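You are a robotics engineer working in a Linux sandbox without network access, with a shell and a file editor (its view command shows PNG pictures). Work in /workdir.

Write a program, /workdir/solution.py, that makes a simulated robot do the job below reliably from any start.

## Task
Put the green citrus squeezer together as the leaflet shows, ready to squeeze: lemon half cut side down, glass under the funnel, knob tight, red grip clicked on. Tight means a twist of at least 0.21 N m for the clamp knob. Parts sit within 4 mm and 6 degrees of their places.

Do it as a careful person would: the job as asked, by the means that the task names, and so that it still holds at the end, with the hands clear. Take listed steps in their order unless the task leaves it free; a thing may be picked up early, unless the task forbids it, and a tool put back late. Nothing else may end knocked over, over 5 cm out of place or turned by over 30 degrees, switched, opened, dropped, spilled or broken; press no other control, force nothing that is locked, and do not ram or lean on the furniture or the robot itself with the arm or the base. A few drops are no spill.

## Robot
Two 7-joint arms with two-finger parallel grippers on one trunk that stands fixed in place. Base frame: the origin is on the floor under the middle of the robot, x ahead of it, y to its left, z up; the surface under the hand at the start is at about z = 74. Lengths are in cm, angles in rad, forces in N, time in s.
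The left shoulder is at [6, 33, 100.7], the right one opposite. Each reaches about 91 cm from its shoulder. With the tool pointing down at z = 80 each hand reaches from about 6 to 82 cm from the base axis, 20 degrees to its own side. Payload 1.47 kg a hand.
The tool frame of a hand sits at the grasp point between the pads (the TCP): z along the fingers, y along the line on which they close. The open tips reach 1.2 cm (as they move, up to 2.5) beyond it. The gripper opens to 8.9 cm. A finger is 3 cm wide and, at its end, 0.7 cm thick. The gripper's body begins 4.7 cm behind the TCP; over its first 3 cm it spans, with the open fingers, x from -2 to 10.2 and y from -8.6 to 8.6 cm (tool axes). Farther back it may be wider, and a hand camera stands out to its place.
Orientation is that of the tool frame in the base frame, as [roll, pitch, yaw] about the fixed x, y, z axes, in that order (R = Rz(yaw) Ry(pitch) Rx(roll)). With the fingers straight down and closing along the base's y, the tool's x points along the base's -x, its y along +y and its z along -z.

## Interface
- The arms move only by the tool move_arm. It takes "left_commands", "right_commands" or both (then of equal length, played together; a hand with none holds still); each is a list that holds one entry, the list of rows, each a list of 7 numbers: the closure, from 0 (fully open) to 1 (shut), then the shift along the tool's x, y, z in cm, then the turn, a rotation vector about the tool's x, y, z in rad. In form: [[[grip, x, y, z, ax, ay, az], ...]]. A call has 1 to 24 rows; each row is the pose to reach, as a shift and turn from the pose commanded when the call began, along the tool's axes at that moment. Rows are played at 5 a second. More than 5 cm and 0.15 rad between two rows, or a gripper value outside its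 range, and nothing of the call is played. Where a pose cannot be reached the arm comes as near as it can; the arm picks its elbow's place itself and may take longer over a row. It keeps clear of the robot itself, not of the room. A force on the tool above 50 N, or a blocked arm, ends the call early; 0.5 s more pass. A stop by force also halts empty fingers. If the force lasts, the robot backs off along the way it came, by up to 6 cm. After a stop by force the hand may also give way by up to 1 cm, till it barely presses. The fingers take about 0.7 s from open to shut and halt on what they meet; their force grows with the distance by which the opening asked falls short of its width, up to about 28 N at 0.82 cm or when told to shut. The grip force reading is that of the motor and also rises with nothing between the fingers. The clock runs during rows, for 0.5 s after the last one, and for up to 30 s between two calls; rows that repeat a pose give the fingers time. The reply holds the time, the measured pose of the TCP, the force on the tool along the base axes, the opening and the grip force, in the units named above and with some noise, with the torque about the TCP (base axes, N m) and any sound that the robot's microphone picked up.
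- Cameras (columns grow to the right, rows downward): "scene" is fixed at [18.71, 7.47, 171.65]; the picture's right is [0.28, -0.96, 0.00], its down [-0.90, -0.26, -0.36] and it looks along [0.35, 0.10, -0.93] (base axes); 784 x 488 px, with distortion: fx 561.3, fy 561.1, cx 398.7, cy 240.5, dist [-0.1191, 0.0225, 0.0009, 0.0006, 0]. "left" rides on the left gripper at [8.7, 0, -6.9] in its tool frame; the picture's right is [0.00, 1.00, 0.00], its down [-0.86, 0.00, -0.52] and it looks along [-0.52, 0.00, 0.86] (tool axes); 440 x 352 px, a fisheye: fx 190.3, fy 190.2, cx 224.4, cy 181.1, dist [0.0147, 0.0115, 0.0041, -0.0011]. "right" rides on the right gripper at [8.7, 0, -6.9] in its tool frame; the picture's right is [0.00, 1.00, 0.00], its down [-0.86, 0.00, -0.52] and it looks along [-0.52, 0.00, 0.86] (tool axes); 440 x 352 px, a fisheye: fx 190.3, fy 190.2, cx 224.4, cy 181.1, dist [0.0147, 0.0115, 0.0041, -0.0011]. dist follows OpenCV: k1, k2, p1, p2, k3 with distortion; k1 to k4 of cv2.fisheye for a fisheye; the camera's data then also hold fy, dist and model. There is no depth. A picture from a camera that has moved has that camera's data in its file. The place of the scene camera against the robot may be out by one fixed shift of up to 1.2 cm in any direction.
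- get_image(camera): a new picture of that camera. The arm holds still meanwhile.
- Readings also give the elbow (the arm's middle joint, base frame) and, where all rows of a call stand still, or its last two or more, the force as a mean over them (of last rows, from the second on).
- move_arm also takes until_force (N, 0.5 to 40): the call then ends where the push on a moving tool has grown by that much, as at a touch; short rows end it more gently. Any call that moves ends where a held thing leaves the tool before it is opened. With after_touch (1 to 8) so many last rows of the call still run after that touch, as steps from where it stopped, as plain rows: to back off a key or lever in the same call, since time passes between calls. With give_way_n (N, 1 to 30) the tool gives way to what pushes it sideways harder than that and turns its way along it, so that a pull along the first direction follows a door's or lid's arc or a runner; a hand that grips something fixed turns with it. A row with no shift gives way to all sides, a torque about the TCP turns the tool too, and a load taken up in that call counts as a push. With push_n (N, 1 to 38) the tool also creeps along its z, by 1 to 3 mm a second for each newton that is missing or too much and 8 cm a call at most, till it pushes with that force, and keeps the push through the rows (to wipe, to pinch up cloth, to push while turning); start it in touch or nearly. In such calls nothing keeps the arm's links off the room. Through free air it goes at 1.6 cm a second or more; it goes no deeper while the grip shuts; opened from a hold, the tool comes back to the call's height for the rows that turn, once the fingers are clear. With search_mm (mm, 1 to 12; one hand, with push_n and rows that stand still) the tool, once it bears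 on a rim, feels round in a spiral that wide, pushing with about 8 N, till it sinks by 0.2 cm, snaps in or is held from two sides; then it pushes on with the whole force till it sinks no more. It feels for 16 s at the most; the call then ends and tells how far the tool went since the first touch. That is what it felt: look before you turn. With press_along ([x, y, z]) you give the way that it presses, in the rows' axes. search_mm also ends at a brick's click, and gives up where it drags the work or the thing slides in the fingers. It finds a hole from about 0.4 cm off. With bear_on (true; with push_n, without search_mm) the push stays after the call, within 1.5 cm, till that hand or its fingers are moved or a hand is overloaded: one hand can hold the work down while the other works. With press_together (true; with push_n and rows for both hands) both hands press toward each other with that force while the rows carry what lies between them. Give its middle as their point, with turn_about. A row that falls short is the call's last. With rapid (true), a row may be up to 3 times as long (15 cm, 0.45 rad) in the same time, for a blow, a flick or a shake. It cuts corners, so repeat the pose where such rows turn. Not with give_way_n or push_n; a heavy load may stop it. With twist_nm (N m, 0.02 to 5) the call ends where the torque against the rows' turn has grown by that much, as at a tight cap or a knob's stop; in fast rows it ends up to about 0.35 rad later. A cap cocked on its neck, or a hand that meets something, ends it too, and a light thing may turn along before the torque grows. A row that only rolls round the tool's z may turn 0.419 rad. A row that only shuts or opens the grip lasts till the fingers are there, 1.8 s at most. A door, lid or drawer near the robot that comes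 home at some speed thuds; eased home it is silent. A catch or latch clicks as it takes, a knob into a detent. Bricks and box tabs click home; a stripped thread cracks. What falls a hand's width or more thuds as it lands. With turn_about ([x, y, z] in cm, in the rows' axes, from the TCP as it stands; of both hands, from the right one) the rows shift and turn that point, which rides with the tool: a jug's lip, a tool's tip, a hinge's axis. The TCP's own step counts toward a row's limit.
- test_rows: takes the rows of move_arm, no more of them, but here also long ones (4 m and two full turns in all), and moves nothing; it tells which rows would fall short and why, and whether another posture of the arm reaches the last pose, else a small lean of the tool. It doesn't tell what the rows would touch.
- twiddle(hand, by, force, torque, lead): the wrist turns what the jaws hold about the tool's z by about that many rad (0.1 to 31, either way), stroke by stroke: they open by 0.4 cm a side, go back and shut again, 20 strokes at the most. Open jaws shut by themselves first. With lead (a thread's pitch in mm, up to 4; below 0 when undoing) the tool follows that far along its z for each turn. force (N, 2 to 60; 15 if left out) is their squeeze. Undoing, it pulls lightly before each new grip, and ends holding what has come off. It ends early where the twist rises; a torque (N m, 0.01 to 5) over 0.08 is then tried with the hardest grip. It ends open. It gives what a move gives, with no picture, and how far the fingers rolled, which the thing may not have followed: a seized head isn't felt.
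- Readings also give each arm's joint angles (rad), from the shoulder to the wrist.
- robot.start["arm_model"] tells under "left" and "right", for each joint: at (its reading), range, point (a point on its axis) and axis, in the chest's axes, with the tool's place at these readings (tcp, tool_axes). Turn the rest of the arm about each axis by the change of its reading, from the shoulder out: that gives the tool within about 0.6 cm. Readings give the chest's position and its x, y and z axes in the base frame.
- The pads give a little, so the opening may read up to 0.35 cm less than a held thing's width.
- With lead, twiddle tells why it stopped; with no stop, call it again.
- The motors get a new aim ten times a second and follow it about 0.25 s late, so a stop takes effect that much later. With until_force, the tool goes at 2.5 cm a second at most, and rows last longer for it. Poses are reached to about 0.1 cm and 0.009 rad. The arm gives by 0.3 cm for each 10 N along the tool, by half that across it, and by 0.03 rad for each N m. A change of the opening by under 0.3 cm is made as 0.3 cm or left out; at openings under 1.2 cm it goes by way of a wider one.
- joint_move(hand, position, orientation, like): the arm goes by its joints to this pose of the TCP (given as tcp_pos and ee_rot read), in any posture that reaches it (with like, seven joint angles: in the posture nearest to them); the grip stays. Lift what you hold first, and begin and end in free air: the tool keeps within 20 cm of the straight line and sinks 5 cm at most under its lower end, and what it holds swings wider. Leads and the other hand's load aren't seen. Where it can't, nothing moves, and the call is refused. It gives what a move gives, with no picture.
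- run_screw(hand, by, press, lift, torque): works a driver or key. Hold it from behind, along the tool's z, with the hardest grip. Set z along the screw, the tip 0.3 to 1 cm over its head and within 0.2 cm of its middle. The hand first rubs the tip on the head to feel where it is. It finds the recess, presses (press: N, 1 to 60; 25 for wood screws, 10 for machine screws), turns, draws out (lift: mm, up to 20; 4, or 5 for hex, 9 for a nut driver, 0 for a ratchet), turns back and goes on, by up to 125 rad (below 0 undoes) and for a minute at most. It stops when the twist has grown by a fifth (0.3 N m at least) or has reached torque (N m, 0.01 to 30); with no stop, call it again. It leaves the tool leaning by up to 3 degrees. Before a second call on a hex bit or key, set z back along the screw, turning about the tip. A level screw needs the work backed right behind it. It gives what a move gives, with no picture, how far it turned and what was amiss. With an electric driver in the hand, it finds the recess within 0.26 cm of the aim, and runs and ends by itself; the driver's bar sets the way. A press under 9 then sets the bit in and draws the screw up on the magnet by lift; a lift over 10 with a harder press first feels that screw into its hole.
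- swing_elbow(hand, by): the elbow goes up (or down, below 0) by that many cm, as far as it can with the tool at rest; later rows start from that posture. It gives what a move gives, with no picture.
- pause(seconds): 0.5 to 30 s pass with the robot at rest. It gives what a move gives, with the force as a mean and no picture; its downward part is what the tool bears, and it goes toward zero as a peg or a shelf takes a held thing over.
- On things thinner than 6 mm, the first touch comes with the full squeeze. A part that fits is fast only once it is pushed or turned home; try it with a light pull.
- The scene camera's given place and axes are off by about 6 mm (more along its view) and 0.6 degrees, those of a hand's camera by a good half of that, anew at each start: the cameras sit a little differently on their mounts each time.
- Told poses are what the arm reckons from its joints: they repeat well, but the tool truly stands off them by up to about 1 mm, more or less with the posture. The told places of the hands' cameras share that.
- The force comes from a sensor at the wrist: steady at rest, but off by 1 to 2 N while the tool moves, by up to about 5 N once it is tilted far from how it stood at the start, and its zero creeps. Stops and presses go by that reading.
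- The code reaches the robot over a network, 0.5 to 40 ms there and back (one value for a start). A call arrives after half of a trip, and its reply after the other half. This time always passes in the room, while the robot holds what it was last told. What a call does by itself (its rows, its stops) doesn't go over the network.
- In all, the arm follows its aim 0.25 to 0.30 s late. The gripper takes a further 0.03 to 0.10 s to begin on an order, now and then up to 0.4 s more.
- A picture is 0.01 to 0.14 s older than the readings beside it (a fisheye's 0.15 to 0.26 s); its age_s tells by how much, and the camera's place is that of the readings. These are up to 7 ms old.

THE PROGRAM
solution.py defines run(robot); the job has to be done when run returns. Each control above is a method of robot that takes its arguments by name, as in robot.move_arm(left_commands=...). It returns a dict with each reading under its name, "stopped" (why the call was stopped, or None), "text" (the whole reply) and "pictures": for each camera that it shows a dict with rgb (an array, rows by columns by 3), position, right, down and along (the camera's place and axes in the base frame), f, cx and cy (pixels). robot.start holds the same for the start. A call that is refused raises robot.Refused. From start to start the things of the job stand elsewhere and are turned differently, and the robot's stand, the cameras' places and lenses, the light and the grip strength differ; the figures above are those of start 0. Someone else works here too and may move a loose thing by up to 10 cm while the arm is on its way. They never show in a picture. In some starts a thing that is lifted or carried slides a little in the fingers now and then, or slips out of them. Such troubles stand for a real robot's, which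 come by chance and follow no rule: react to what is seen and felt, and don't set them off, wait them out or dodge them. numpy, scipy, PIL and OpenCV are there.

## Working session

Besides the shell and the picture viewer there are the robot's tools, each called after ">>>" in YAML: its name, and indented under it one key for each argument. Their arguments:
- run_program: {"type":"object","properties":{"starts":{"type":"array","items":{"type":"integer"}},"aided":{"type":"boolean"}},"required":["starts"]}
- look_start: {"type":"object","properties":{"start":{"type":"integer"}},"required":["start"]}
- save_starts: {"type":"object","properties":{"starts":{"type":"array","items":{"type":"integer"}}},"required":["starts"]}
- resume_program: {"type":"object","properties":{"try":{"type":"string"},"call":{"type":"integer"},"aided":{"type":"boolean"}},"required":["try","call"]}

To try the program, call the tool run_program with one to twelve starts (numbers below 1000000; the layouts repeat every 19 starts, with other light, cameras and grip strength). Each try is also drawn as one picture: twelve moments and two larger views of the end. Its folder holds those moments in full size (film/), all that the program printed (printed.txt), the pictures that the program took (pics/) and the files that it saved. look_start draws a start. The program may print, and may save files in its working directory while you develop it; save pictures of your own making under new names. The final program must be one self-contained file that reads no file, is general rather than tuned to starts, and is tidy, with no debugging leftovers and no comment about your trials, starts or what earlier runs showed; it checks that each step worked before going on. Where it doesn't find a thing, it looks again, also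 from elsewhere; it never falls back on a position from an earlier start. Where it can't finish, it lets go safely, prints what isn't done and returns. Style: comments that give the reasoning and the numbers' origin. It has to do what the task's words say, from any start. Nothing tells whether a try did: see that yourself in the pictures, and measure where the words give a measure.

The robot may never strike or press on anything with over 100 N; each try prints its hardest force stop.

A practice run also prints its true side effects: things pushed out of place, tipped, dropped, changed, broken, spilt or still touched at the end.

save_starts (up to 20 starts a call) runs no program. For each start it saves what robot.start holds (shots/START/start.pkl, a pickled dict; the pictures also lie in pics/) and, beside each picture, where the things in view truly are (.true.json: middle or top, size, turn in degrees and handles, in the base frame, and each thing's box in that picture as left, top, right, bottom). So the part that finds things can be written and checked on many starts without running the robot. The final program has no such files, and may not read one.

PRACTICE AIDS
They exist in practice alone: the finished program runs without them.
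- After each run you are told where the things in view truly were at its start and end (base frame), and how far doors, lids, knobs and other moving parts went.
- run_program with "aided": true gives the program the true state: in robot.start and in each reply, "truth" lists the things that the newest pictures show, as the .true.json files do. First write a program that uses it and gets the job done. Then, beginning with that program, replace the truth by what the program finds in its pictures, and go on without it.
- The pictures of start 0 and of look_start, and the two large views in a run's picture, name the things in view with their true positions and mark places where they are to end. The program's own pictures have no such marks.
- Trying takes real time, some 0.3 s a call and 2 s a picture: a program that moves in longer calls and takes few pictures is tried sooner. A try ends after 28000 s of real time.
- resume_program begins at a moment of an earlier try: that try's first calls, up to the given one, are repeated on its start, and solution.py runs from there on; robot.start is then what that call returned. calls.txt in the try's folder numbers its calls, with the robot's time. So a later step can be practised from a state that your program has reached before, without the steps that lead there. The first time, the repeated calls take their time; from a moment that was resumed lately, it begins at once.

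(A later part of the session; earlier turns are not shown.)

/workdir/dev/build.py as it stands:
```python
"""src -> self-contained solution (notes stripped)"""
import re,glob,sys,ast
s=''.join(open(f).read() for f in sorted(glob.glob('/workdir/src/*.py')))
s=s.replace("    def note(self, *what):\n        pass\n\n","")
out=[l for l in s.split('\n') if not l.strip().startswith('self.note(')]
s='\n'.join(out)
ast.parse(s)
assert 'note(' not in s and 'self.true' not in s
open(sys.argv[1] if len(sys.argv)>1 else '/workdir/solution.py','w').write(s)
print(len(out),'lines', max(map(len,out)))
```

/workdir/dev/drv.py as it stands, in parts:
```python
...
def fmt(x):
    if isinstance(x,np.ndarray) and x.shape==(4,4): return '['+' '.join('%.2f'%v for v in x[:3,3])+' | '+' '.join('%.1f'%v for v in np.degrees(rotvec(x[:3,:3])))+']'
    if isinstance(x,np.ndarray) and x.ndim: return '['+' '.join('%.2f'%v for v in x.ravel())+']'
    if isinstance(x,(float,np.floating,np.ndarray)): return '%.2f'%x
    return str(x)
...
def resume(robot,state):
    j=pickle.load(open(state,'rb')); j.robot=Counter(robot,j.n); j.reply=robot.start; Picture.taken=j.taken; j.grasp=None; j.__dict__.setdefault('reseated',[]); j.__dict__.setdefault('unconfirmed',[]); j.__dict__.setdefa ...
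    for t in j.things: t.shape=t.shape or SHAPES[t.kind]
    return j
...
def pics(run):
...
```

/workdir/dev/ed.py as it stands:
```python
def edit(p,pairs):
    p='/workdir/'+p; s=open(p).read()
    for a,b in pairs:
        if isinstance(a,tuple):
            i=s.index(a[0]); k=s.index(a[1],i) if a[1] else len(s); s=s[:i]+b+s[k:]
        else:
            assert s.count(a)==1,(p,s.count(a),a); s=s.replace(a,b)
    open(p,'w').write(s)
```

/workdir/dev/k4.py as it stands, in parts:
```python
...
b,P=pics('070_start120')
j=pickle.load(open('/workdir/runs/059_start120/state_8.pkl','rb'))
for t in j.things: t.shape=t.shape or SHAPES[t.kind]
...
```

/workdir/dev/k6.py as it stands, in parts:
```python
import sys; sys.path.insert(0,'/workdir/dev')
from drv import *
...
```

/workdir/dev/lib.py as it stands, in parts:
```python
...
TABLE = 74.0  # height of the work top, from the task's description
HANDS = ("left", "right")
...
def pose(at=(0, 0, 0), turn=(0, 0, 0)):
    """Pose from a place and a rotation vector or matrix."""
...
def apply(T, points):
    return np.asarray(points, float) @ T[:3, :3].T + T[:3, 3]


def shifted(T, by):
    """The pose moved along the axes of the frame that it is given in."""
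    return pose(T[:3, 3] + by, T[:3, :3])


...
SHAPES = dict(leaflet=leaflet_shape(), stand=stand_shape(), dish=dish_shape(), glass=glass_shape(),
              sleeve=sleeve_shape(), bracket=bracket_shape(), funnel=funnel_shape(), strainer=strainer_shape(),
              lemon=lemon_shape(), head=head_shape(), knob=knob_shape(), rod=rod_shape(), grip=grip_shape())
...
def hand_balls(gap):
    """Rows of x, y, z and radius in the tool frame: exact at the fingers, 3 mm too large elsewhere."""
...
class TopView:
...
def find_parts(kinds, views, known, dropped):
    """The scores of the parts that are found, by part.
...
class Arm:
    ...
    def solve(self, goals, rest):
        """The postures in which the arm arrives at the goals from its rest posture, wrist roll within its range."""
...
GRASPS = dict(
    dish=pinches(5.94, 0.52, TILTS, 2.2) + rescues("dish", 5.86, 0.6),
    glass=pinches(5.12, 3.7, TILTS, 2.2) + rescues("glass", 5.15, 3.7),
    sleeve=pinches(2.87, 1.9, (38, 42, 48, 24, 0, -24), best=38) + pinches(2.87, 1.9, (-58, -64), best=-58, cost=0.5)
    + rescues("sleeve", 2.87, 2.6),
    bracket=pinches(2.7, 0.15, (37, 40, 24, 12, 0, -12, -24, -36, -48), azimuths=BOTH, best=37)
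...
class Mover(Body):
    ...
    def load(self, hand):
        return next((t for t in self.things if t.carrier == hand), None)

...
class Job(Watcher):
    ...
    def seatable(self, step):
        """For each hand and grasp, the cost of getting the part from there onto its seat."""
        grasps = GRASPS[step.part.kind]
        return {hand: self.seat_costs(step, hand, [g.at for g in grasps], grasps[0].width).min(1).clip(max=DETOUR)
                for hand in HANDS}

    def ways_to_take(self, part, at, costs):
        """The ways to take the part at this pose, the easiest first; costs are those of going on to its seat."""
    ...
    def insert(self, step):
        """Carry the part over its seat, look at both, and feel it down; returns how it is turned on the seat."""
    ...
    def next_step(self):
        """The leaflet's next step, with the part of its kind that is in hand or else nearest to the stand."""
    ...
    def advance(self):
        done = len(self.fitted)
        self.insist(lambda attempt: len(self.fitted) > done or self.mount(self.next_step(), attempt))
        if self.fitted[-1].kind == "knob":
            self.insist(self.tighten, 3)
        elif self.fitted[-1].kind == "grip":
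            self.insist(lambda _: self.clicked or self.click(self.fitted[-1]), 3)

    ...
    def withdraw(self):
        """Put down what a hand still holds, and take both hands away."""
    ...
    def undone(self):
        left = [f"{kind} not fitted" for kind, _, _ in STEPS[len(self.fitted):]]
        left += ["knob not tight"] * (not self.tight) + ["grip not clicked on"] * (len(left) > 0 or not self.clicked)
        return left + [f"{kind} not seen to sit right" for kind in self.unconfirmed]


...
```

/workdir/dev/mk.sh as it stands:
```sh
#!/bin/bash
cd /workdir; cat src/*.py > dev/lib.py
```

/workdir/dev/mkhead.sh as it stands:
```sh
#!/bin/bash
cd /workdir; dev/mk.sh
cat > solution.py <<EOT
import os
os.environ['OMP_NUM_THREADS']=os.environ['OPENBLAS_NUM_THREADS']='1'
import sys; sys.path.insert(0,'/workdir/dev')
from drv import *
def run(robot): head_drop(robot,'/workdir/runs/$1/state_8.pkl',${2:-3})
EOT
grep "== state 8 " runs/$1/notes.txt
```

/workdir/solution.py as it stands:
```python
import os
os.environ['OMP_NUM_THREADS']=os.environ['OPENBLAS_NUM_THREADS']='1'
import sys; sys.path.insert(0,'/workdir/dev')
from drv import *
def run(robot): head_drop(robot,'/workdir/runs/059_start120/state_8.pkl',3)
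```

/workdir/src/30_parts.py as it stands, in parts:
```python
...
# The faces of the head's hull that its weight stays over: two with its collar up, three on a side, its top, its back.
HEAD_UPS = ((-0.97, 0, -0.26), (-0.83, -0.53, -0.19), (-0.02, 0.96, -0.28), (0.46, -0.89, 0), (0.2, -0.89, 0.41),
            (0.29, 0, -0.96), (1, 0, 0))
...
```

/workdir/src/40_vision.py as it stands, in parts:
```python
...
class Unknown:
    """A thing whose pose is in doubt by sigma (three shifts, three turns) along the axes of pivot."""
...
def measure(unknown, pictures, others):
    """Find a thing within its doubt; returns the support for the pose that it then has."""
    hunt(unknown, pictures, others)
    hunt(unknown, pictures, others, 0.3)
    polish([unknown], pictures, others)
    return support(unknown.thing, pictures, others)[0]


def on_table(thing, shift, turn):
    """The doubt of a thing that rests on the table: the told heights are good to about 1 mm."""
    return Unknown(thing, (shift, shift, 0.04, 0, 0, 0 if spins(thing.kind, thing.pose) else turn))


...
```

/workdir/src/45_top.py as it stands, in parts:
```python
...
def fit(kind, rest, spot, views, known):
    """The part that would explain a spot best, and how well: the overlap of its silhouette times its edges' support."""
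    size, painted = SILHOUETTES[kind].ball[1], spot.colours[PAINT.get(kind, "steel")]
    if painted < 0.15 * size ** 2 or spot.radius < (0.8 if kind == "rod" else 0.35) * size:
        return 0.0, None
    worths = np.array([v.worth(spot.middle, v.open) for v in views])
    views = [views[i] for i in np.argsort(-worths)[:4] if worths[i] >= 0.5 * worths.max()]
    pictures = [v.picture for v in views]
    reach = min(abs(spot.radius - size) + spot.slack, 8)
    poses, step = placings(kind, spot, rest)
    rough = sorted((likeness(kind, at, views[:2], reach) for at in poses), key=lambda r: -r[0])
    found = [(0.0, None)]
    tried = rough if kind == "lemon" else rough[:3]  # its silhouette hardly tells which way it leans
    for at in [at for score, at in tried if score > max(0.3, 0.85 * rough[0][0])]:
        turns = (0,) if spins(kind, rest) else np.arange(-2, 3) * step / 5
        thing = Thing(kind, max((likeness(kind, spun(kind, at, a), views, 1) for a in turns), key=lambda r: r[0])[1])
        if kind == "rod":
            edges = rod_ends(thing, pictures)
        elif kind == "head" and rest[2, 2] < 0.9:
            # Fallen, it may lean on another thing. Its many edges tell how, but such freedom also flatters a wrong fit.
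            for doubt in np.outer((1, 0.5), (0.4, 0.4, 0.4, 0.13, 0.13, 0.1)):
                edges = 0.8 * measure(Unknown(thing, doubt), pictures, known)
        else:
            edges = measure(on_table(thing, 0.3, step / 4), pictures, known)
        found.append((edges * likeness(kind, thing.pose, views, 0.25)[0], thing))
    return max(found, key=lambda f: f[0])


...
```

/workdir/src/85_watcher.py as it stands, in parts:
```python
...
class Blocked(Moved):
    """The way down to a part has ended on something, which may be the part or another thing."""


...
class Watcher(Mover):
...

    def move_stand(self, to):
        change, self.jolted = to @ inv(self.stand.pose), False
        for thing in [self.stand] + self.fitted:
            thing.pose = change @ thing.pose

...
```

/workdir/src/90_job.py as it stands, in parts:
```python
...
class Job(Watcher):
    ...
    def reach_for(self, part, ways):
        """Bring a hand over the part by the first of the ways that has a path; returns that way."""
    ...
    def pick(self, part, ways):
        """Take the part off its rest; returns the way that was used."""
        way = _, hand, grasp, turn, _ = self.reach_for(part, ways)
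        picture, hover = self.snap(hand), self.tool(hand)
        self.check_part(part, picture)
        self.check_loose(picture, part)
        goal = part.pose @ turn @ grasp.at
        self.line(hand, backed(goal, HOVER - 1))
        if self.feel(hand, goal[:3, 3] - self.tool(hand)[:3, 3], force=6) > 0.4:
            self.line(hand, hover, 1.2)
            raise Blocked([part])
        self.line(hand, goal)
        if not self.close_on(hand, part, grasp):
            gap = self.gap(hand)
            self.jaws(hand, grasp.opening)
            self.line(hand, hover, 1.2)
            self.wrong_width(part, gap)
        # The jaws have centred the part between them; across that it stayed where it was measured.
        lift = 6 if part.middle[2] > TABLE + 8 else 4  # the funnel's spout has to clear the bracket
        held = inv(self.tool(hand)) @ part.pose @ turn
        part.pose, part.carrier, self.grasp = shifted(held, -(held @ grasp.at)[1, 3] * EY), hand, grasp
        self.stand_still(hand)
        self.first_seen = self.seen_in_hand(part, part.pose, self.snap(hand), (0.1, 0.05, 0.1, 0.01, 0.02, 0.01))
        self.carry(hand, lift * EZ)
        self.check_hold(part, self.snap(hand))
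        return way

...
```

>>> resume_program:
  try: "059_start120"
  call: 288
  aided: true

```text
start 120: the program ran to its end; ended at 681 s after 27 calls; force stops 0; side effects: none; picture: runs/073_start120/film.png
truly, at the start (base frame, cm): squeezer stand middle [53.7, 10.1, 85.8], turned -86.0 degrees; drip dish middle [41.7, 45.8, 74.7], turned -154.0 degrees; juice glass middle [37.2, 22.9, 76.8], turned 176.0 degrees; spacer sleeve middle [48.9, 25.6, 76.4], turned -32.0 degrees; spacer sleeve middle [65.7, 17.0, 76.4], turned 166.0 degrees; funnel bracket middle [61.5, 40.0, 74.9], turned -27.0 degrees; juice funnel middle [59.2, 26.6, 76.2], turned -24.0 degrees; round strainer middle [39.4, 7.6, 74.8], turned 0.0 degrees; small lemon half middle [52.6, -11.3, 75.7], turned -15.0 degrees; squeezer head middle [53.2, -2.6, 78.1], turned 88.0 degrees; lever rod middle [61.4, -14.2, 74.7], turned 65.0 degrees; clamp knob middle [36.6, -19.7, 75.0], turned -129.0 degrees; lever grip middle [39.3, -1.1, 75.2], turned -81.0 degrees; crank knob middle [41.2, 60.5, 75.6], turned -90.0 degrees; crown nut middle [50.2, 60.5, 74.8], turned -90.0 degrees
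truly, at the end (base frame, cm): squeezer stand middle [53.7, 10.1, 85.8], turned -86.0 degrees; drip dish middle [52.3, 10.0, 76.1], turned -90.0 degrees; juice glass middle [52.3, 10.1, 78.5], turned 119.0 degrees; spacer sleeve middle [58.4, 10.4, 87.8], turned -17.0 degrees; spacer sleeve middle [58.5, 10.4, 81.2], turned 169.0 degrees; funnel bracket middle [54.1, 10.1, 84.4], turned -86.0 degrees; juice funnel middle [52.3, 10.0, 84.2], turned -49.0 degrees; round strainer middle [52.3, 9.9, 86.6], turned 17.0 degrees; small lemon half middle [52.2, 10.1, 87.7], turned -29.0 degrees; squeezer head middle [45.8, 0.8, 77.1], turned -30.0 degrees; lever rod middle [61.4, -14.2, 74.7], turned 65.0 degrees; clamp knob middle [36.6, -19.7, 75.0], turned -129.0 degrees; lever grip middle [35.6, -2.2, 75.2], turned -110.0 degrees; crank knob middle [41.2, 60.5, 75.6], turned -90.0 degrees; crown nut middle [50.2, 60.5, 74.8], turned -90.0 degrees; mill paddle middle [40.2, 71.0, 78.7], turned -90.0 degrees
304 8head the head not where expected None []
313 8head the head has fallen off None []
313 8head no hand gets at the head None []
313 8head no hand gets at the head None []
313 8head no hand gets at the head None []
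313 8head no hand gets at the head None []
313 8head no hand gets at the head None []
313 8head no hand gets at the head None []
STUCK 8head 313 no hand gets at the head
```

```bash
cd /workdir && export OMP_NUM_THREADS=1 OPENBLAS_NUM_THREADS=1 && cut -c1-170 runs/073_start120/notes.txt | sed -n '10,16p'; cat > dev/k7.py <<'EOT'
import sys; sys.path.insert(0,'/workdir/dev')
from drv import *
import lib
run=sys.argv[1]; b,P=pics(run); n=max(P)
j=pickle.load(open('/workdir/runs/059_start120/state_8.pkl','rb'))
for t in j.things: t.shape=t.shape or SHAPES[t.kind]
j.note=lambda *a:None
step=j.next_step(); part=step.part; costs=j.seatable(step); G=GRASPS['head']
ps=[P[n-1],P[n]]; known=[t for t in ps[-1].things if t.kind not in('head','other')]
f=find_parts(['head'],[TopView(p) for p in ps],known,True)
for t,s in f.items(): print(s,fmt(t.middle),fmt(t.pose[2,:3])); part.pose=t.pose
j.reply=P[n].read
print([(G.index(w.grasp),w.hand,round(w.cost)) for w in j.ways_to_take(part,part.pose,costs)])
for i,g in enumerate(G):
    if g.up@part.pose[2,:3]>0.9:
        T=part.pose@g.at; hb=hand_balls(g.opening); m=apply(T,hb[:,:3])
        cl={t.kind:round(float((cKDTree(apply(t.pose,t.shape.skin)).query(m)[0]-hb[:,3]).min()),1) for t in j.things if t is not part and len(t.shape.skin)}
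        print(i,fmt(T[:3,3]),fmt(T[:3,2]),'table %.2f'%((m[:,2]-hb[:,3]).min()-TABLE),{k:v for k,v in cl.items() if v<0.5},[ (j.arms[h].solve(T[None],j.rest[h])[1][0]<0.08) for h in HANDS])
EOT
python3 dev/k7.py 073_start120
```

```text
 301 p68     637 DROP head 3 [49.36 -3.09 92.33]
 304 p68     645 TROUBLE the head not where expected None []
 304 p68     645 seated 0 0.00 [0.00 0.00 0.00] 0.00
 309 p70     659 seated 2 0.19 [0.30 -0.28 0.23] 0.00
 313 p72     666        true-mine [-0.01 0.14 0.01] yaw -30.0 tilt 90 | stand true-mine [-0.05 0.05 -0.30] yaw -86.0 tilt 0
 313 p72     666 TROUBLE the head has fallen off None []
 313 p72     666 TROUBLE no hand gets at the head None []
0.32768342489270874 [45.81 0.66 77.09] [0.45 -0.89 0.04]
[]
110 [40.59 2.36 76.87] [0.74 -0.39 -0.55] table 0.62 {'grip': -0.6} [np.True_, np.True_]
111 [40.88 2.19 77.27] [0.59 -0.30 -0.75] table 0.97 {'grip': -0.1} [np.True_, np.True_]
112 [41.17 2.04 76.89] [0.59 -0.30 -0.75] table 0.60 {'grip': -0.3} [np.True_, np.True_]
113 [41.65 1.78 76.66] [0.41 -0.19 -0.89] table 0.45 {'grip': -0.2} [np.True_, np.True_]
114 [41.65 1.78 76.66] [0.41 -0.19 -0.89] table 0.45 {'grip': -0.2} [np.True_, np.True_]
115 [41.86 1.66 76.75] [0.19 -0.07 -0.98] table 0.73 {'grip': -0.1} [np.True_, np.True_]
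116 [41.86 1.66 76.75] [0.19 -0.07 -0.98] table 0.73 {'grip': -0.1} [np.True_, np.True_]
117 [42.09 1.54 76.76] [-0.03 0.06 -1.00] table 0.90 {'grip': -0.2} [np.True_, np.True_]
118 [42.09 1.54 76.76] [-0.03 0.06 -1.00] table 0.90 {'grip': -0.2} [np.True_, np.True_]
119 [42.44 1.32 77.19] [-0.26 0.18 -0.95] table 1.07 {'grip': -0.3} [np.True_, np.True_]
120 [42.44 1.32 77.19] [-0.26 0.18 -0.95] table 1.07 {'grip': -0.3} [np.True_, np.True_]
```

```bash
cd /workdir && grep -n "NoWay" src/*.py | head -30 && python3 - <<'EOT'
import sys; sys.path.insert(0,'dev')
from ed import edit
edit('src/85_watcher.py',[('''    """The way down to a part has ended on something, which may be the part or another thing."""
''','''    """The way to a part is barred: it, or a thing near it, may be elsewhere by now."""
'''),('''    def move_stand(self, to):
''','''    def crowd(self, part):
        """The part, and the loose parts that a hand reaching for it could meet."""
        near = [t for t in self.loose if t.kind != "leaflet" and np.linalg.norm(t.middle - part.middle) < 10]
        return [part] + [t for t in near if t is not part]

    def move_stand(self, to):
''')])
edit('src/90_job.py',[('''        way = _, hand, grasp, turn, _ = self.reach_for(part, ways)
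''','''        try:
            way = _, hand, grasp, turn, _ = self.reach_for(part, ways)
        except NoWay:
            raise Blocked(self.crowd(part)) from None
'''),("raise Blocked([part])","raise Blocked(self.crowd(part))")])
EOT
dev/mkhead.sh 059_start120 3; sed -n 1,200p src/60_body.py
```

```text
src/60_body.py:9:class NoWay(Stuck):
src/60_body.py:27:            raise NoWay(f"{control} was refused: {refusal}") from None
src/80_mover.py:63:        raise NoWay(f"no way for the {hand} hand")
src/80_mover.py:93:            except NoWay:
src/90_job.py:68:        raise NoWay(f"the {part.kind} can't be taken so that it goes onto its seat")
src/90_job.py:79:            except NoWay:
src/90_job.py:81:        raise NoWay(f"no hand gets at the {part.kind}")
 288 p65     611 == state 8 call 288 cpu 56


# ---------------------------------------------------------------- the robot

class Stuck(Exception):
    """A step can't be done as things are."""


class NoWay(Stuck):
    """No path was found; nothing has been touched."""


class Body:
    """The robot's controls in terms of poses in the base frame, and its newest readings."""

    def __init__(self, robot):
        self.robot, self.reply = robot, robot.start
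        self.arms = {hand: Arm(robot.start, hand) for hand in HANDS}
        self.cameras = {hand: Camera(hand) for hand in HANDS}
        self.closure = dict.fromkeys(HANDS, 0.0)
        self.sounds = []

    def do(self, control, **arguments):
        try:
            self.reply = getattr(self.robot, control)(**arguments)
        except self.robot.Refused as refusal:
            raise NoWay(f"{control} was refused: {refusal}") from None
        if self.reply.get("heard"):
            self.sounds.append(str(self.reply["heard"]))
        return self.reply

    def reading(self, hand, name):
        return np.array(self.reply[f"{hand}_{name}"], float)

    def tool(self, hand):
        return pose(self.reading(hand, "tcp_pos"), Rotation.from_euler("xyz", self.reading(hand, "ee_rot")).as_matrix())

    def gap(self, hand):
        return max(0.0, float(self.reading(hand, "finger_gap")))

    def joints(self, hand):
        return self.reading(hand, "joint angles")

    def whole_arm(self, hand):
        return self.arms[hand].whole(self.joints(hand), self.gap(hand))

    def play(self, hand, poses, opening=None, **options):
        """Take the tool through the poses; returns why it was stopped, or None."""
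        if opening is not None:
            self.closure[hand] = float(np.clip(1 - opening / FULL_GAP, 0, 1))
        poses = list(poses)
        while poses:
            here = self.tool(hand)
            poses = straight(here, poses[0], 4.5, 0.14) + poses[1:]
            steps = np.array([np.r_[T[:3, 3], rotvec(T[:3, :3])] for T in (inv(here) @ T for T in poses[:24])])
            # Far from a call's first pose the rotation vectors spread: begin anew before they pass the limit.
            wide = np.flatnonzero(np.linalg.norm(np.diff(steps[:, 3:], axis=0), axis=1) > 0.148)
            count = wide[0] + 1 if len(wide) else len(steps)
            rows = [[self.closure[hand], *map(float, step)] for step in steps[:count]]
            if self.do("move_arm", **{f"{hand}_commands": [rows]}, **options)["stopped"]:
                return self.reply["stopped"]
            poses = poses[count:]
        return None

    def line(self, hand, goal, step=ROW_SHIFT, rest=0, **options):
        """Go straight to the goal in rows of that step, and stand there for some rows more."""
        return self.play(hand, straight(self.tool(hand), goal, step) + [goal] * rest, **options)

    def feel(self, hand, way, enough=0.15, force=4.0):
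        """Go slowly along the way until something is met; returns the distance that is left.

        A stop takes effect a row late: rows of 2.5 mm keep what that adds under 20 N, and they are half as long over
        the last stretch, where a touch is expected and is enough. Before that a stop counts only when it repeats,
        as the force reading wanders while the tool moves.
        """
        end, left = self.tool(hand)[:3, 3] + way, np.linalg.norm(way)
        for attempt in range(10):
            here, near, goal = (shifted(self.tool(hand), far * unit(way)) for far in (0, max(left - enough, 0), left))
            stopped = self.play(hand, straight(here, near, 0.25) + straight(near, goal, 0.125), until_force=force)
            before, left = left, (end - self.tool(hand)[:3, 3]) @ unit(way)
            if not stopped or left < enough or (attempt and before - left < 0.15):
                break
        return left

    def settle(self, hand, goal):
        """Go to the goal, and once more for what the arm fell short."""
        return self.line(hand, goal, 1.2) or self.line(hand, goal)

    def jaws(self, hand, opening):
        return self.play(hand, [self.tool(hand)], opening)

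    def stand_still(self, hand):
        """Two rows at rest: the forces are then given as a mean, and a picture shows the tool where it is."""
        return self.play(hand, [self.tool(hand)] * 2)

    def snap(self, name):
        data = self.robot.get_image(camera=name)["pictures"][name]
        return Picture(data, self.cameras[name], {h: self.tool(h) for h in HANDS}, {h: self.gap(h) for h in HANDS},
                       {h: self.whole_arm(h) for h in HANDS})
```

>>> resume_program:
  try: "073_start120"
  call: 288
  aided: true

```text
start 120: the program ran to its end; ended at 828 s after 84 calls; force stops 0; side effects: squeezer grip on the floor; picture: runs/074_start120/film.png
truly, at the start (base frame, cm): squeezer stand middle [53.7, 10.1, 85.8], turned -86.0 degrees; drip dish middle [41.7, 45.8, 74.7], turned -154.0 degrees; juice glass middle [37.2, 22.9, 76.8], turned 176.0 degrees; spacer sleeve middle [48.9, 25.6, 76.4], turned -32.0 degrees; spacer sleeve middle [65.7, 17.0, 76.4], turned 166.0 degrees; funnel bracket middle [61.5, 40.0, 74.9], turned -27.0 degrees; juice funnel middle [59.2, 26.6, 76.2], turned -24.0 degrees; round strainer middle [39.4, 7.6, 74.8], turned 0.0 degrees; small lemon half middle [52.6, -11.3, 75.7], turned -15.0 degrees; squeezer head middle [53.2, -2.6, 78.1], turned 88.0 degrees; lever rod middle [61.4, -14.2, 74.7], turned 65.0 degrees; clamp knob middle [36.6, -19.7, 75.0], turned -129.0 degrees; lever grip middle [39.3, -1.1, 75.2], turned -81.0 degrees; crank knob middle [41.2, 60.5, 75.6], turned -90.0 degrees; crown nut middle [50.2, 60.5, 74.8], turned -90.0 degrees
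truly, at the end (base frame, cm): squeezer stand middle [53.7, 10.1, 85.8], turned -86.0 degrees; drip dish middle [52.3, 10.0, 76.1], turned -90.0 degrees; juice glass middle [52.3, 10.1, 78.5], turned 119.0 degrees; spacer sleeve middle [58.4, 10.4, 87.8], turned -17.0 degrees; spacer sleeve middle [58.5, 10.4, 81.2], turned 169.0 degrees; funnel bracket middle [54.1, 10.1, 84.4], turned -86.0 degrees; juice funnel middle [52.3, 10.0, 84.2], turned -49.0 degrees; round strainer middle [52.3, 9.9, 86.6], turned 17.0 degrees; small lemon half middle [52.2, 10.1, 87.7], turned -29.0 degrees; squeezer head middle [54.6, 9.5, 94.3], turned -86.0 degrees; lever rod middle [61.4, -14.2, 74.7], turned 65.0 degrees; clamp knob middle [36.6, -19.7, 75.0], turned -129.0 degrees; lever grip middle [39.3, -14.2, 1.2], turned 146.0 degrees; crank knob middle [41.2, 60.5, 75.6], turned -90.0 degrees; crown nut middle [50.2, 60.5, 74.8], turned -90.0 degrees; mill paddle middle [40.2, 71.0, 78.7], turned -90.0 degrees
304 8head the head not where expected None ['thud, thud']
313 8head the head has fallen off None ['thud, thud']
325 8head
END 828.4 cpu 84
```

```bash
cd /workdir && cut -c1-170 runs/074_start120/notes.txt | sed -n '10,$p' | grep -v "  near\|>> move"; cat runs/074_start120/printed.txt
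```

```text
 301 p68     637 DROP head 3 [49.33 -3.10 92.26]
 304 p68     646 TROUBLE the head not where expected None ['thud, thud']
 304 p68     646 seated 0 0.00 [0.00 0.00 0.00] 0.00
 309 p70     660 seated 2 0.19 [0.58 -0.29 0.25] 0.00
 313 p72     666        true-mine [-0.01 0.07 -0.07] yaw 53.0 tilt 90 | stand true-mine [-0.05 0.05 -0.30] yaw -86.0 tilt 0
 313 p72     666 TROUBLE the head has fallen off None ['thud, thud']
 316 p72     683 reach head left 110 8 [34.28 -6.63 80.24] tilt 57.99 cost 124.80
 317 p73     683 hover head 0.66 [-0.15 -0.12 -0.12 | -0.2 0.4 -0.0]
 317 p73     683        true-mine [-0.04 0.28 -0.10] yaw 53.0 tilt 90
 321 p73     692 closed head 6.04 27.90
 325 p75     695 hold 43.98 77.95 [0.09 0.00 -0.02 | 0.1 -2.6 0.1] [-0.10 0.01 0.11]
 325 p75     695 SLID
 325 p75     695        true-mine [0.02 0.21 -0.17] yaw 56.0 tilt 89
 333 p75     748 reach head left 73 8 [50.60 37.50 85.05] tilt 63.22 cost 112.04
 334 p76     748 hover head 0.42 [-0.08 0.29 -0.57 | 0.1 0.1 0.0]
 334 p76     748        true-mine [-0.09 0.49 0.11] yaw 158.0 tilt 97
 338 p76     756 closed head 2.72 27.90
 342 p78     759 hold 89.05 141.55 [-0.39 -0.00 -0.16 | -0.1 5.7 0.4] [-0.03 0.03 -0.53]
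 342 p78     759        true-mine [0.01 0.44 0.14] yaw 160.0 tilt 98
 351 p78     790 reach head left 8 16 [50.43 28.31 85.98] tilt 0.19 cost 0.13
 352 p79     790 hover head 0.54 [-0.13 0.17 0.04 | 0.0 -0.0 -1.6]
 352 p79     790        true-mine [0.01 0.17 0.01] yaw 149.0 tilt 0
 356 p79     797 closed head 2.72 27.90
 360 p81     800 hold 64.37 70.42 [-0.01 0.00 -0.24 | 0.0 0.7 0.1] [0.00 -0.00 -0.20]
 360 p81     800        true-mine [-0.06 0.20 -0.04] yaw 149.0 tilt 0
 363 p82     807 hold 61.28 69.02 [-0.08 0.01 -0.19 | 0.1 2.8 -0.1] [-0.02 0.02 -0.01]
 363 p82     807        true-mine [0.00 -0.05 0.05] yaw -86.0 tilt 0
 363 p82     807 stand 0.69 0.78 169.83 [0.14 -0.04 0.00]
 367 p82     817 lowered 0.02 [1.10 -0.60 -2.00]
 370 p83     820 seated 1 0.61 [0.04 -0.09 0.14] 0.00
 370 p83     820        true-mine [-0.00 -0.05 -0.03] yaw -86.0 tilt 1 | stand true-mine [-0.05 0.05 -0.30] yaw -86.0 tilt 0
 370 p83     820 == state 9 call 370 cpu 84
304 8head the head not where expected None ['thud, thud']
313 8head the head has fallen off None ['thud, thud']
325 8head
END 828.4 cpu 84
```

View /workdir/runs/074_start120/film.png

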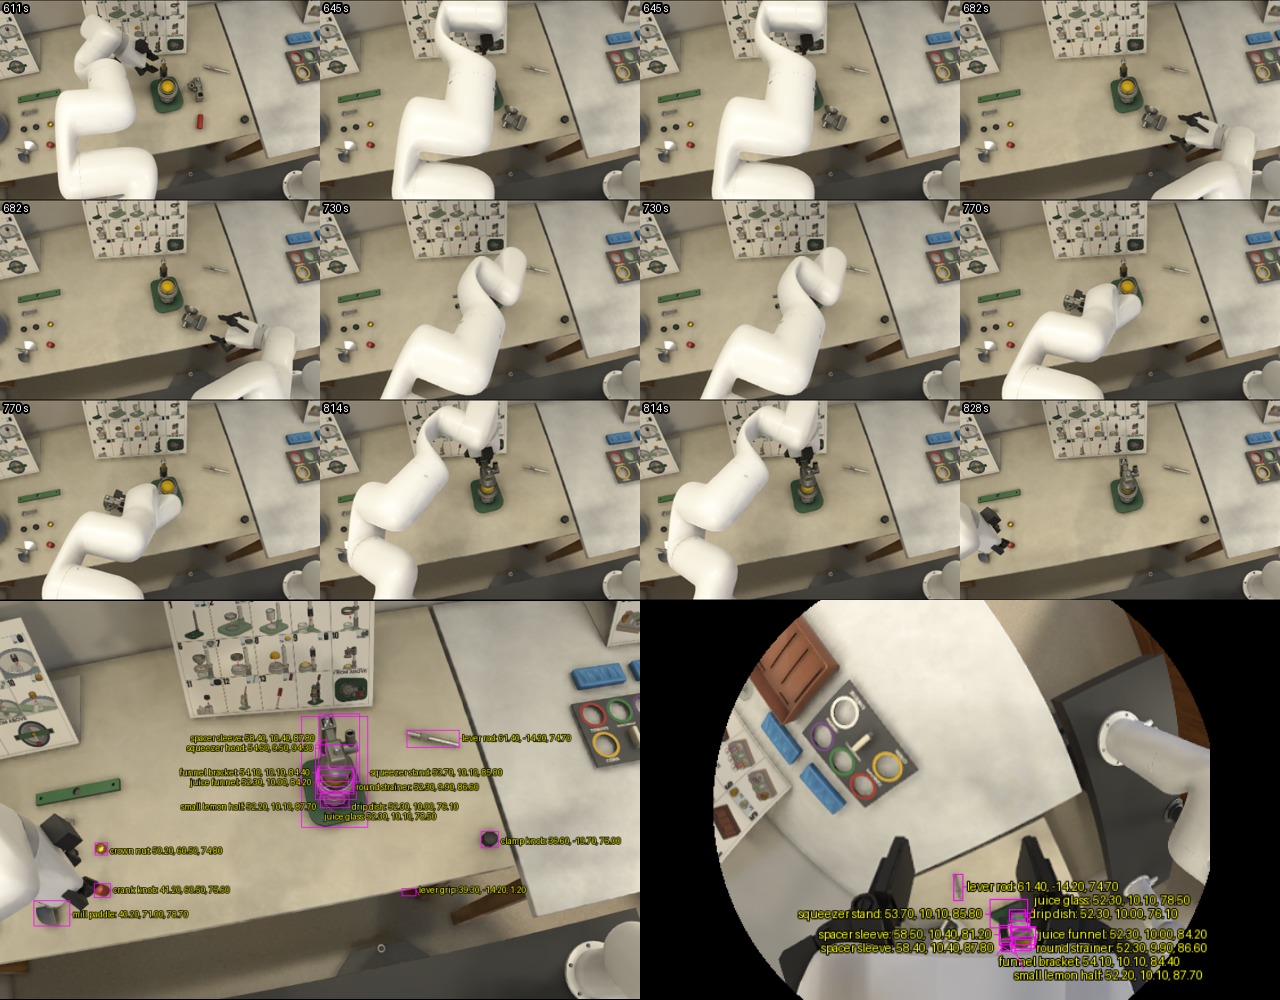

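```bash
cd /workdir && export OMP_NUM_THREADS=1 OPENBLAS_NUM_THREADS=1 && python3 - <<'EOT'
import sys; sys.path.insert(0,'dev')
from ed import edit
edit('src/45_top.py',[("""        elif kind == "head" and rest[2, 2] < 0.9:
            # Fallen, it may lean on another thing. Its many edges tell how, but such freedom also flatters a wrong fit.
            for doubt in np.outer((1, 0.5), (0.4, 0.4, 0.4, 0.13, 0.13, 0.1)):
                edges = 0.8 * measure(Unknown(thing, doubt), pictures, known)
""","""        elif may_lean(thing):
            for shift, turn in ((0.4, 0.13), (0.2, 0.06)):
                edges = 0.8 * measure(on_table(thing, shift, turn), pictures, known)  # such freedom flatters a fit
""")])
edit('src/40_vision.py',[('''def on_table(thing, shift, turn):
    """The doubt of a thing that rests on the table: the told heights are good to about 1 mm."""
''','''def may_lean(thing):
    """A fallen head is large enough to lie on a neighbour, and has edges enough to tell how it does."""
    return thing.kind == "head" and thing.pose[2, 2] < 0.9


def on_table(thing, shift, turn):
    """The doubt of a thing that rests on the table: the told heights are good to about 1 mm."""
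    if may_lean(thing):
        return Unknown(thing, (shift, shift, shift, turn, turn, turn))
''')])
EOT
dev/mk.sh; cat > dev/k8.py <<'EOT'
import sys; sys.path.insert(0,'/workdir/dev')
from drv import *
for run,ns in (('074_start120',(73,76)),('070_start120',(73,76,79,82)),('072_start120',(73,97,103))):
    b,P=pics(run)
    for n in ns:
        p=P[n]; h=[t for t in p.things if t.kind=='head'][0]; tr=[t for t in p.truth if 'head' in t['name']][0]
        d0=np.array(tr['centre'])-h.middle
        s=measure(on_table(h,0.3,0.05),[p],p.things)
        print(run,n,'%.2f'%s,fmt(d0),'->',fmt(np.array(tr['centre'])-h.middle),'up',fmt(h.pose[2,:3]),tr['tilt'])
EOT
python3 dev/k8.py
```

```text
074_start120 73 0.66 [-0.01 0.07 -0.07] -> [-0.02 0.29 -0.14] up [0.46 -0.89 0.01] 90
074_start120 76 0.55 [-0.60 0.10 0.13] -> [-0.03 0.15 -0.05] up [-0.79 -0.60 -0.12] 97
070_start120 73 0.59 [0.15 0.03 -0.05] -> [-0.08 0.08 -0.01] up [0.47 -0.88 0.02] 90
070_start120 76 0.59 [-0.10 0.00 -0.05] -> [-0.02 -0.06 -0.01] up [0.47 -0.88 0.02] 90
070_start120 79 0.58 [0.10 0.10 -0.05] -> [0.09 -0.07 -0.03] up [0.47 -0.88 0.01] 90
070_start120 82 0.60 [0.00 0.00 -0.05] -> [0.10 -0.03 -0.07] up [0.46 -0.89 0.01] 90
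072_start120 73 0.37 [-0.21 0.51 0.37] -> [-0.37 0.15 0.56] up [0.40 -0.92 0.04] 88
072_start120 97 0.42 [-0.46 0.24 0.38] -> [-0.43 0.10 0.75] up [0.50 -0.86 0.05] 88
072_start120 103 0.36 [-0.67 0.59 0.35] -> [-0.27 0.04 0.37] up [0.40 -0.92 0.06] 88
```

```bash
cd /workdir && python3 - <<'EOT'
import sys; sys.path.insert(0,'dev')
from ed import edit
edit('src/30_parts.py',[("(-0.83, -0.53, -0.19)","(-0.79, -0.6, -0.12)")])
EOT
dev/mkhead.sh 059_start122 4
```

```text
 277 p65     634 == state 8 call 277 cpu 50
```

>>> resume_program:
  try: "059_start122"
  call: 277
  aided: true

```text
start 122: the program ran to its end; ended at 779 s after 62 calls; force stops 0; side effects: none; picture: runs/075_start122/film.png
truly, at the start (base frame, cm): squeezer stand middle [60.3, -0.9, 85.8], turned -93.0 degrees; drip dish middle [52.9, 32.1, 74.7], turned 157.0 degrees; juice glass middle [72.0, 23.2, 76.8], turned 59.0 degrees; spacer sleeve middle [70.6, -11.2, 76.4], turned -43.0 degrees; spacer sleeve middle [72.1, 3.8, 76.4], turned -179.0 degrees; funnel bracket middle [60.1, 15.9, 74.9], turned -99.0 degrees; juice funnel middle [43.4, 6.0, 76.2], turned -95.0 degrees; round strainer middle [45.0, -7.9, 74.8], turned -81.0 degrees; small lemon half middle [48.7, -32.1, 75.7], turned -119.0 degrees; squeezer head middle [56.7, -14.8, 78.1], turned 114.0 degrees; lever rod middle [69.8, -23.2, 74.7], turned 90.0 degrees; clamp knob middle [44.6, -22.1, 75.0], turned 53.0 degrees; lever grip middle [62.7, -25.3, 75.2], turned -106.0 degrees; crank knob middle [46.2, 45.5, 75.6], turned -90.0 degrees; crown nut middle [55.2, 45.5, 74.8], turned -90.0 degrees
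truly, at the end (base frame, cm): squeezer stand middle [60.3, -0.9, 85.8], turned -93.0 degrees; drip dish middle [58.8, -0.8, 76.1], turned 138.0 degrees; juice glass middle [58.8, -0.8, 78.5], turned -4.0 degrees; spacer sleeve middle [65.0, -1.1, 87.8], turned -137.0 degrees; spacer sleeve middle [65.0, -1.1, 81.2], turned 148.0 degrees; funnel bracket middle [60.6, -0.9, 84.4], turned -93.0 degrees; juice funnel middle [58.9, -0.8, 84.2], turned 112.0 degrees; round strainer middle [58.9, -0.9, 86.6], turned -100.0 degrees; small lemon half middle [58.8, -0.6, 87.7], turned -106.0 degrees; squeezer head middle [61.0, -1.5, 94.3], turned -93.0 degrees; lever rod middle [69.8, -23.2, 74.7], turned 90.0 degrees; clamp knob middle [44.6, -22.1, 75.0], turned 53.0 degrees; lever grip middle [62.7, -25.3, 75.2], turned -106.0 degrees; mill paddle middle [45.2, 56.0, 78.7], turned -90.0 degrees; crank knob middle [46.2, 45.5, 75.6], turned -90.0 degrees; thumb nut middle [55.2, 52.0, 74.6], turned -90.0 degrees
301 8head the head not where expected None []
312 8head the head has fallen off None []
END 778.9 cpu 10
```

```bash
cd /workdir && cut -c1-150 runs/075_start122/notes.txt | sed -n '8,$p' | grep -v "  near\|>> move\|true-mine" | head -30; dev/mkhead.sh 059_start123 5
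```

```text
 294 p69     676 closed head 2.72 27.50
 298 p71     679 hold 165.65 166.62 [-0.00 -0.01 -0.01 | -0.0 -0.1 0.0] [-0.00 -0.00 -0.00]
 299 p71     681 DROP head 4 [55.54 -14.89 91.68]
 301 p71     687 TROUBLE the head not where expected None []
 301 p71     687 seated 0 0.00 [0.00 0.00 0.00] 0.00
 308 p73     710 seated 2 0.16 [0.22 0.45 -0.23] 0.00
 312 p75     716 TROUBLE the head has fallen off None []
 316 p75     739 reach head left 6 16 [51.73 -16.60 86.12] tilt 12.09 cost 0.69
 317 p76     739 hover head 0.53 [0.06 0.03 0.02 | 0.0 -0.0 -0.2]
 321 p76     747 closed head 2.72 27.40
 325 p78     750 hold 64.35 69.41 [0.03 0.00 -0.00 | -0.0 -1.3 0.0] [0.01 0.00 -0.09]
 328 p79     757 hold 69.54 76.47 [0.04 -0.01 -0.03 | -0.1 -1.7 0.0] [0.01 -0.01 -0.15]
 328 p79     757 stand 0.70 0.80 146.12 [0.14 -0.07 -0.00]
 335 p79     771 lowered 0.01 [-0.80 -0.30 -2.10]
 338 p80     774 seated 1 0.55 [-0.07 -0.13 0.17] 0.00
 338 p80     774 == state 9 call 338 cpu 10
 295 p71     679 == state 8 call 295 cpu 60
```

>>> resume_program:
  try: "059_start123"
  call: 295
  aided: true

```text
start 123: the program ran to its end; ended at 922 s after 89 calls; force stops 0; side effects: none; picture: runs/076_start123/film.png
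truly, at the start (base frame, cm): squeezer stand middle [52.0, -1.9, 85.8], turned 168.0 degrees; drip dish middle [37.5, -4.0, 74.7], turned -37.0 degrees; juice glass middle [46.8, 13.3, 76.8], turned -68.0 degrees; spacer sleeve middle [62.0, -20.6, 76.4], turned 133.0 degrees; spacer sleeve middle [48.5, 27.6, 76.4], turned -171.0 degrees; funnel bracket middle [67.4, 14.2, 74.9], turned 179.0 degrees; juice funnel middle [67.3, 0.9, 76.2], turned 132.0 degrees; round strainer middle [60.9, -37.3, 74.8], turned 137.0 degrees; small lemon half middle [41.3, -38.1, 75.7], turned 76.0 degrees; squeezer head middle [46.9, -26.2, 78.1], turned -66.0 degrees; lever rod middle [70.3, -25.6, 74.7], turned 98.0 degrees; clamp knob middle [40.7, -14.3, 75.0], turned 113.0 degrees; lever grip middle [64.4, -8.2, 75.2], turned -82.0 degrees
truly, at the end (base frame, cm): squeezer stand middle [51.9, -1.9, 85.8], turned 167.0 degrees; drip dish middle [52.2, -0.4, 76.1], turned -101.0 degrees; juice glass middle [52.4, -0.4, 78.5], turned -141.0 degrees; spacer sleeve middle [50.9, -6.6, 81.2], turned 106.0 degrees; spacer sleeve middle [50.9, -6.5, 87.8], turned -153.0 degrees; funnel bracket middle [51.8, -2.2, 84.4], turned 167.0 degrees; juice funnel middle [52.3, -0.4, 84.2], turned 74.0 degrees; round strainer middle [52.3, -0.2, 86.6], turned -175.0 degrees; small lemon half middle [52.4, -0.3, 87.7], turned -65.0 degrees; squeezer head middle [51.2, -2.6, 94.3], turned 167.0 degrees; lever rod middle [70.3, -25.6, 74.7], turned 98.0 degrees; clamp knob middle [40.7, -14.3, 75.0], turned 113.0 degrees; lever grip middle [64.4, -8.2, 75.2], turned -82.0 degrees; crank knob middle [41.2, 40.5, 75.6], turned -90.0 degrees; thumb nut middle [50.2, 52.5, 74.6], turned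 -90.0 degrees; thumb nut middle [50.2, 47.0, 74.6], turned -90.0 degrees
309 8head the head not where expected None ['thud']
322 8head the head has fallen off None ['thud']
END 921.7 cpu 85
```

```bash
cd /workdir && cut -c1-150 runs/076_start123/notes.txt | grep "DROP\|reach\|hover\|TROUBLE\|seated" | head -20; cat > solution.py <<'EOT'
import os
os.environ['OMP_NUM_THREADS']=os.environ['OPENBLAS_NUM_THREADS']='1'
import sys; sys.path.insert(0,'/workdir/dev')
from drv import *
def run(robot):
    j=resume(robot,'/workdir/runs/059_start123/state_8.pkl')
    by={t.kind:t for t in j.things}
    # stale neighbour on the head's collar
    by['grip'].pose=shifted(by['grip'].pose,apply(by['head'].pose,(0,0,5))-by['grip'].middle)
    j.tag='x'
    j.advance()
    # stale clutter on the knob
    j.others.shape.skin=np.vstack([j.others.shape.skin,by['knob'].middle+np.random.default_rng(0).normal(size=(200,3))*1.5])
    for k in range(3): j.advance()
    j.withdraw(); print(j.undone())
EOT
```

```text
 297 p71     689 reach head right 8 9 [50.17 -23.98 86.00] tilt 0.24 cost 0.12
 298 p72     689 hover head 0.58 [0.05 0.08 0.02 | 0.0 -0.0 0.1]
 307 p74     702 DROP head 5 [50.16 -23.99 98.27]
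 309 p74     708 TROUBLE the head not where expected None ['thud']
 309 p74     708 seated 0 0.00 [0.00 0.00 0.00] 0.00
 314 p76     719 seated 2 0.15 [-0.29 -0.26 0.06] 0.00
 322 p80     736 TROUBLE the head has fallen off None ['thud']
 323 p80     746 reach head right 114 8 [55.65 -25.70 82.68] tilt 26.61 cost 126.15
 324 p81     746 hover head 0.60 [0.11 0.44 -0.01 | 2.2 0.4 1.0]
 340 p83     818 reach head right 73 8 [50.98 -33.45 85.27] tilt 61.70 cost 62.21
 341 p84     818 hover head 0.58 [-0.11 0.26 -0.08 | -0.2 -1.3 -0.2]
 359 p86     866 reach head right 8 10 [50.52 -31.68 86.04] tilt 0.12 cost 0.12
 360 p87     866 hover head 0.58 [-0.01 0.05 0.04 | 0.0 -0.0 -1.4]
 382 p91     916 seated 1 0.55 [-0.10 0.05 0.06] 0.00
```

>>> resume_program:
  try: "059_start123"
  call: 295
  aided: true

```text
start 123: the program ran to its end; ended at 1200 s after 278 calls; force stops 0; side effects: none; picture: runs/077_start123/film.png
truly, at the start (base frame, cm): squeezer stand middle [52.0, -1.9, 85.8], turned 168.0 degrees; drip dish middle [37.5, -4.0, 74.7], turned -37.0 degrees; juice glass middle [46.8, 13.3, 76.8], turned -68.0 degrees; spacer sleeve middle [62.0, -20.6, 76.4], turned 133.0 degrees; spacer sleeve middle [48.5, 27.6, 76.4], turned -171.0 degrees; funnel bracket middle [67.4, 14.2, 74.9], turned 179.0 degrees; juice funnel middle [67.3, 0.9, 76.2], turned 132.0 degrees; round strainer middle [60.9, -37.3, 74.8], turned 137.0 degrees; small lemon half middle [41.3, -38.1, 75.7], turned 76.0 degrees; squeezer head middle [46.9, -26.2, 78.1], turned -66.0 degrees; lever rod middle [70.3, -25.6, 74.7], turned 98.0 degrees; clamp knob middle [40.7, -14.3, 75.0], turned 113.0 degrees; lever grip middle [64.4, -8.2, 75.2], turned -82.0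 degrees
truly, at the end (base frame, cm): squeezer stand middle [52.0, -1.9, 85.8], turned 168.0 degrees; drip dish middle [52.3, -0.4, 76.1], turned -101.0 degrees; juice glass middle [52.4, -0.3, 78.5], turned -141.0 degrees; spacer sleeve middle [50.9, -6.5, 81.2], turned 106.0 degrees; spacer sleeve middle [51.0, -6.5, 87.8], turned -153.0 degrees; funnel bracket middle [51.9, -2.2, 84.5], turned 168.0 degrees; juice funnel middle [52.3, -0.3, 84.4], turned 75.0 degrees; round strainer middle [52.4, -0.2, 86.7], turned -174.0 degrees; small lemon half middle [52.4, -0.3, 87.8], turned -64.0 degrees; squeezer head middle [51.3, -2.5, 94.3], turned 167.0 degrees; lever rod middle [48.6, -3.4, 101.0], turned -23.0 degrees; clamp knob middle [51.0, -6.5, 97.2], turned -132.0 degrees; lever grip middle [48.1, -5.7, 106.8], turned 144.0 degrees; crank knob middle [41.2, 40.5, 75.6], turned -90.0 degrees; thumb nut middle [50.2, 52.5, 74.6], turned -90.0 degrees; thumb nut middle [50.2, 47.0, 74.6], turned -90.0 degrees
295 x the head and the grip not where expected None []
[]
```

```bash
cd /workdir && cut -c1-150 runs/077_start123/notes.txt | grep "reach\|hover\|TROUBLE\|seated\|restand" | head -20; sed -n '/^class Room/,/^def /p' src/50_arm.py
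```

```text
 295 p71     679 TROUBLE the head and the grip not where expected None []
 317 p79     737 reach head right 8 9 [50.13 -24.10 85.99] tilt 0.21 cost 0.12
 318 p80     737 hover head 0.60 [0.03 -0.08 0.03 | 0.0 -0.0 -0.2]
 336 p84     771 seated 1 0.58 [-0.00 0.06 0.11] 0.00
 338 p84     779 reach knob right 0 8 [40.80 -14.33 83.39] tilt 0.36 cost 2.40
 339 p85     779 hover knob 0.63 [-0.10 0.02 -0.01 | 0.0 0.0 0.2]
 503 p111   1052 restand 3 0.66 [0.01 -0.03 -0.00]
 512 p113   1083 reach rod right 23 10 [70.46 -27.23 83.13] tilt 0.27 cost 0.31
 513 p114   1083 hover rod 0.89 [-0.00 -0.15 0.00 | -1.4 -0.0 -0.0]
 531 p118   1111 seated 1 0.49 [-0.11 -0.17 0.14] 0.00
 541 p120   1148 reach grip right 23 6 [64.72 -8.34 83.02] tilt 0.21 cost 0.40
 542 p121   1148 hover grip 0.76 [0.06 0.06 -0.14 | 0.9 -0.0 0.0]
 559 p125   1176 seated 1 0.81 [0.07 -0.12 -0.12] 0.00
class Room:
    """What an arm must keep clear of: skin points, the table, the wall behind it, and the robot itself."""

    def __init__(self, points, wall, other_arm, shoulder):
        self.tree, self.wall, self.shoulder = cKDTree(points), wall, shoulder
        self.other = other_arm[other_arm[:, 3] > 2]

    def clearance(self, middles, radii, hand_count):
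        gaps = np.empty(middles.shape[:2])
        for group in (radii < 1, (radii >= 1) & (radii < 3), radii >= 3):
            far = radii[group].max() + 3
            distance = self.tree.query(middles[:, group], distance_upper_bound=far)[0]
            gaps[:, group] = np.minimum(distance, far)
        gaps = np.minimum(gaps, self.wall - middles[..., 0]) - radii
        # The table's height is well known, so fingertips and load may come close to it.
        above = middles[..., 2] - TABLE - radii
        gaps = np.minimum(gaps, np.where(radii < 1, np.maximum(above, 12 * above), above))
        large = radii > 2
        robot = np.linalg.norm(middles[:, large, None] - self.other[:, :3], axis=3) - self.other[:, 3]
        # The robot keeps some 3 cm from itself; the arm's own foot and shoulder are 9 cm thick.
        own = middles[:, :hand_count + 1] - self.shoulder
        own[..., 2] = np.maximum(own[..., 2] - 4, 0)
        own = np.linalg.norm(own, axis=2) - radii[:hand_count + 1] - 9
        return np.min([gaps.min(1), (robot.min(2) - radii[large]).min(1) - 3, own.min(1) - 1], 0).clip(max=3)


def straight(a, b, shift=ROW_SHIFT, turn=ROW_TURN):
```

```bash
cd /workdir && python3 dev/build.py && python3 dev/lint.py solution.py; python3 -c "import time;t=time.time();import solution;print(time.time()-t)"; wc -l solution.py; grep -n "note(\|open(\|pickle\|print(\|truth" solution.py; sed -n 1,45p solution.py; grep -n -i "start\b\|trial\|\brun\b\|earlier\|tried\|showed" solution.py | grep "#\|\"\"\"" | cut -c1-170
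```

```text
2641 lines 120
attrs set()
0.9470071792602539
2640 solution.py
2639:            print(f"Stopped: {trouble}.")
2640:    print("Not done: " + ", ".join(job.undone()) if job.undone() else "The squeezer is ready.")
"""Put the citrus squeezer together in the leaflet's order.

The hand cameras survey the table, and models of the parts are fitted to their pictures. Each part is then
measured again from just above, taken in a way that also lets the hand reach its seat, felt down onto that seat
and looked at there. The knob is turned until the wrist reads it tight, and the red grip is pressed until it is
heard to snap. A part that has been moved or has slipped is searched for, and its step is tried again.
"""
from collections import defaultdict, namedtuple
from functools import cached_property, lru_cache
from itertools import product

import cv2
import numpy as np
from numpy.linalg import inv
from scipy import ndimage
from scipy.optimize import linear_sum_assignment
from scipy.spatial import cKDTree
from scipy.spatial.transform import Rotation

TABLE = 74.0  # height of the work top, from the task's description
HANDS = ("left", "right")
EX, EY, EZ = np.eye(3)


def other(hand):
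    return HANDS[hand == "left"]


def side(hand):
    return 1 if hand == "left" else -1


# ---------------------------------------------------------------- geometry
# A pose is a 4 x 4 matrix; lengths are in cm and angles in rad throughout.

def unit(v):
    v = np.asarray(v, float)
    return v / (np.linalg.norm(v, axis=-1, keepdims=True) + 1e-12)


def pose(at=(0, 0, 0), turn=(0, 0, 0)):
    """Pose from a place and a rotation vector or matrix."""
    T = np.eye(4)
    turn = np.array(turn, float)
    T[:3, :3] = turn if turn.ndim == 2 else cv2.Rodrigues(turn)[0]
940:        """A wide spot is several things run together: pieces the size of the rod, round its thickest places."""
993:    tried = rough if kind == "lemon" else rough[:3]  # its silhouette hardly tells which way it leans
1683:REST = np.array([0, -0.26, 0, 2.04, 0, 1.35, 0])  # elbow up, fingers down: the arms' posture at the start
2574:        """Make the state known again before a step is tried anew."""
```

```bash
cd /workdir && cp solution.py dev/safe4.py && md5sum solution.py
```

```text
abb0646aa93859ca137154bc82d85a3d  solution.py
```

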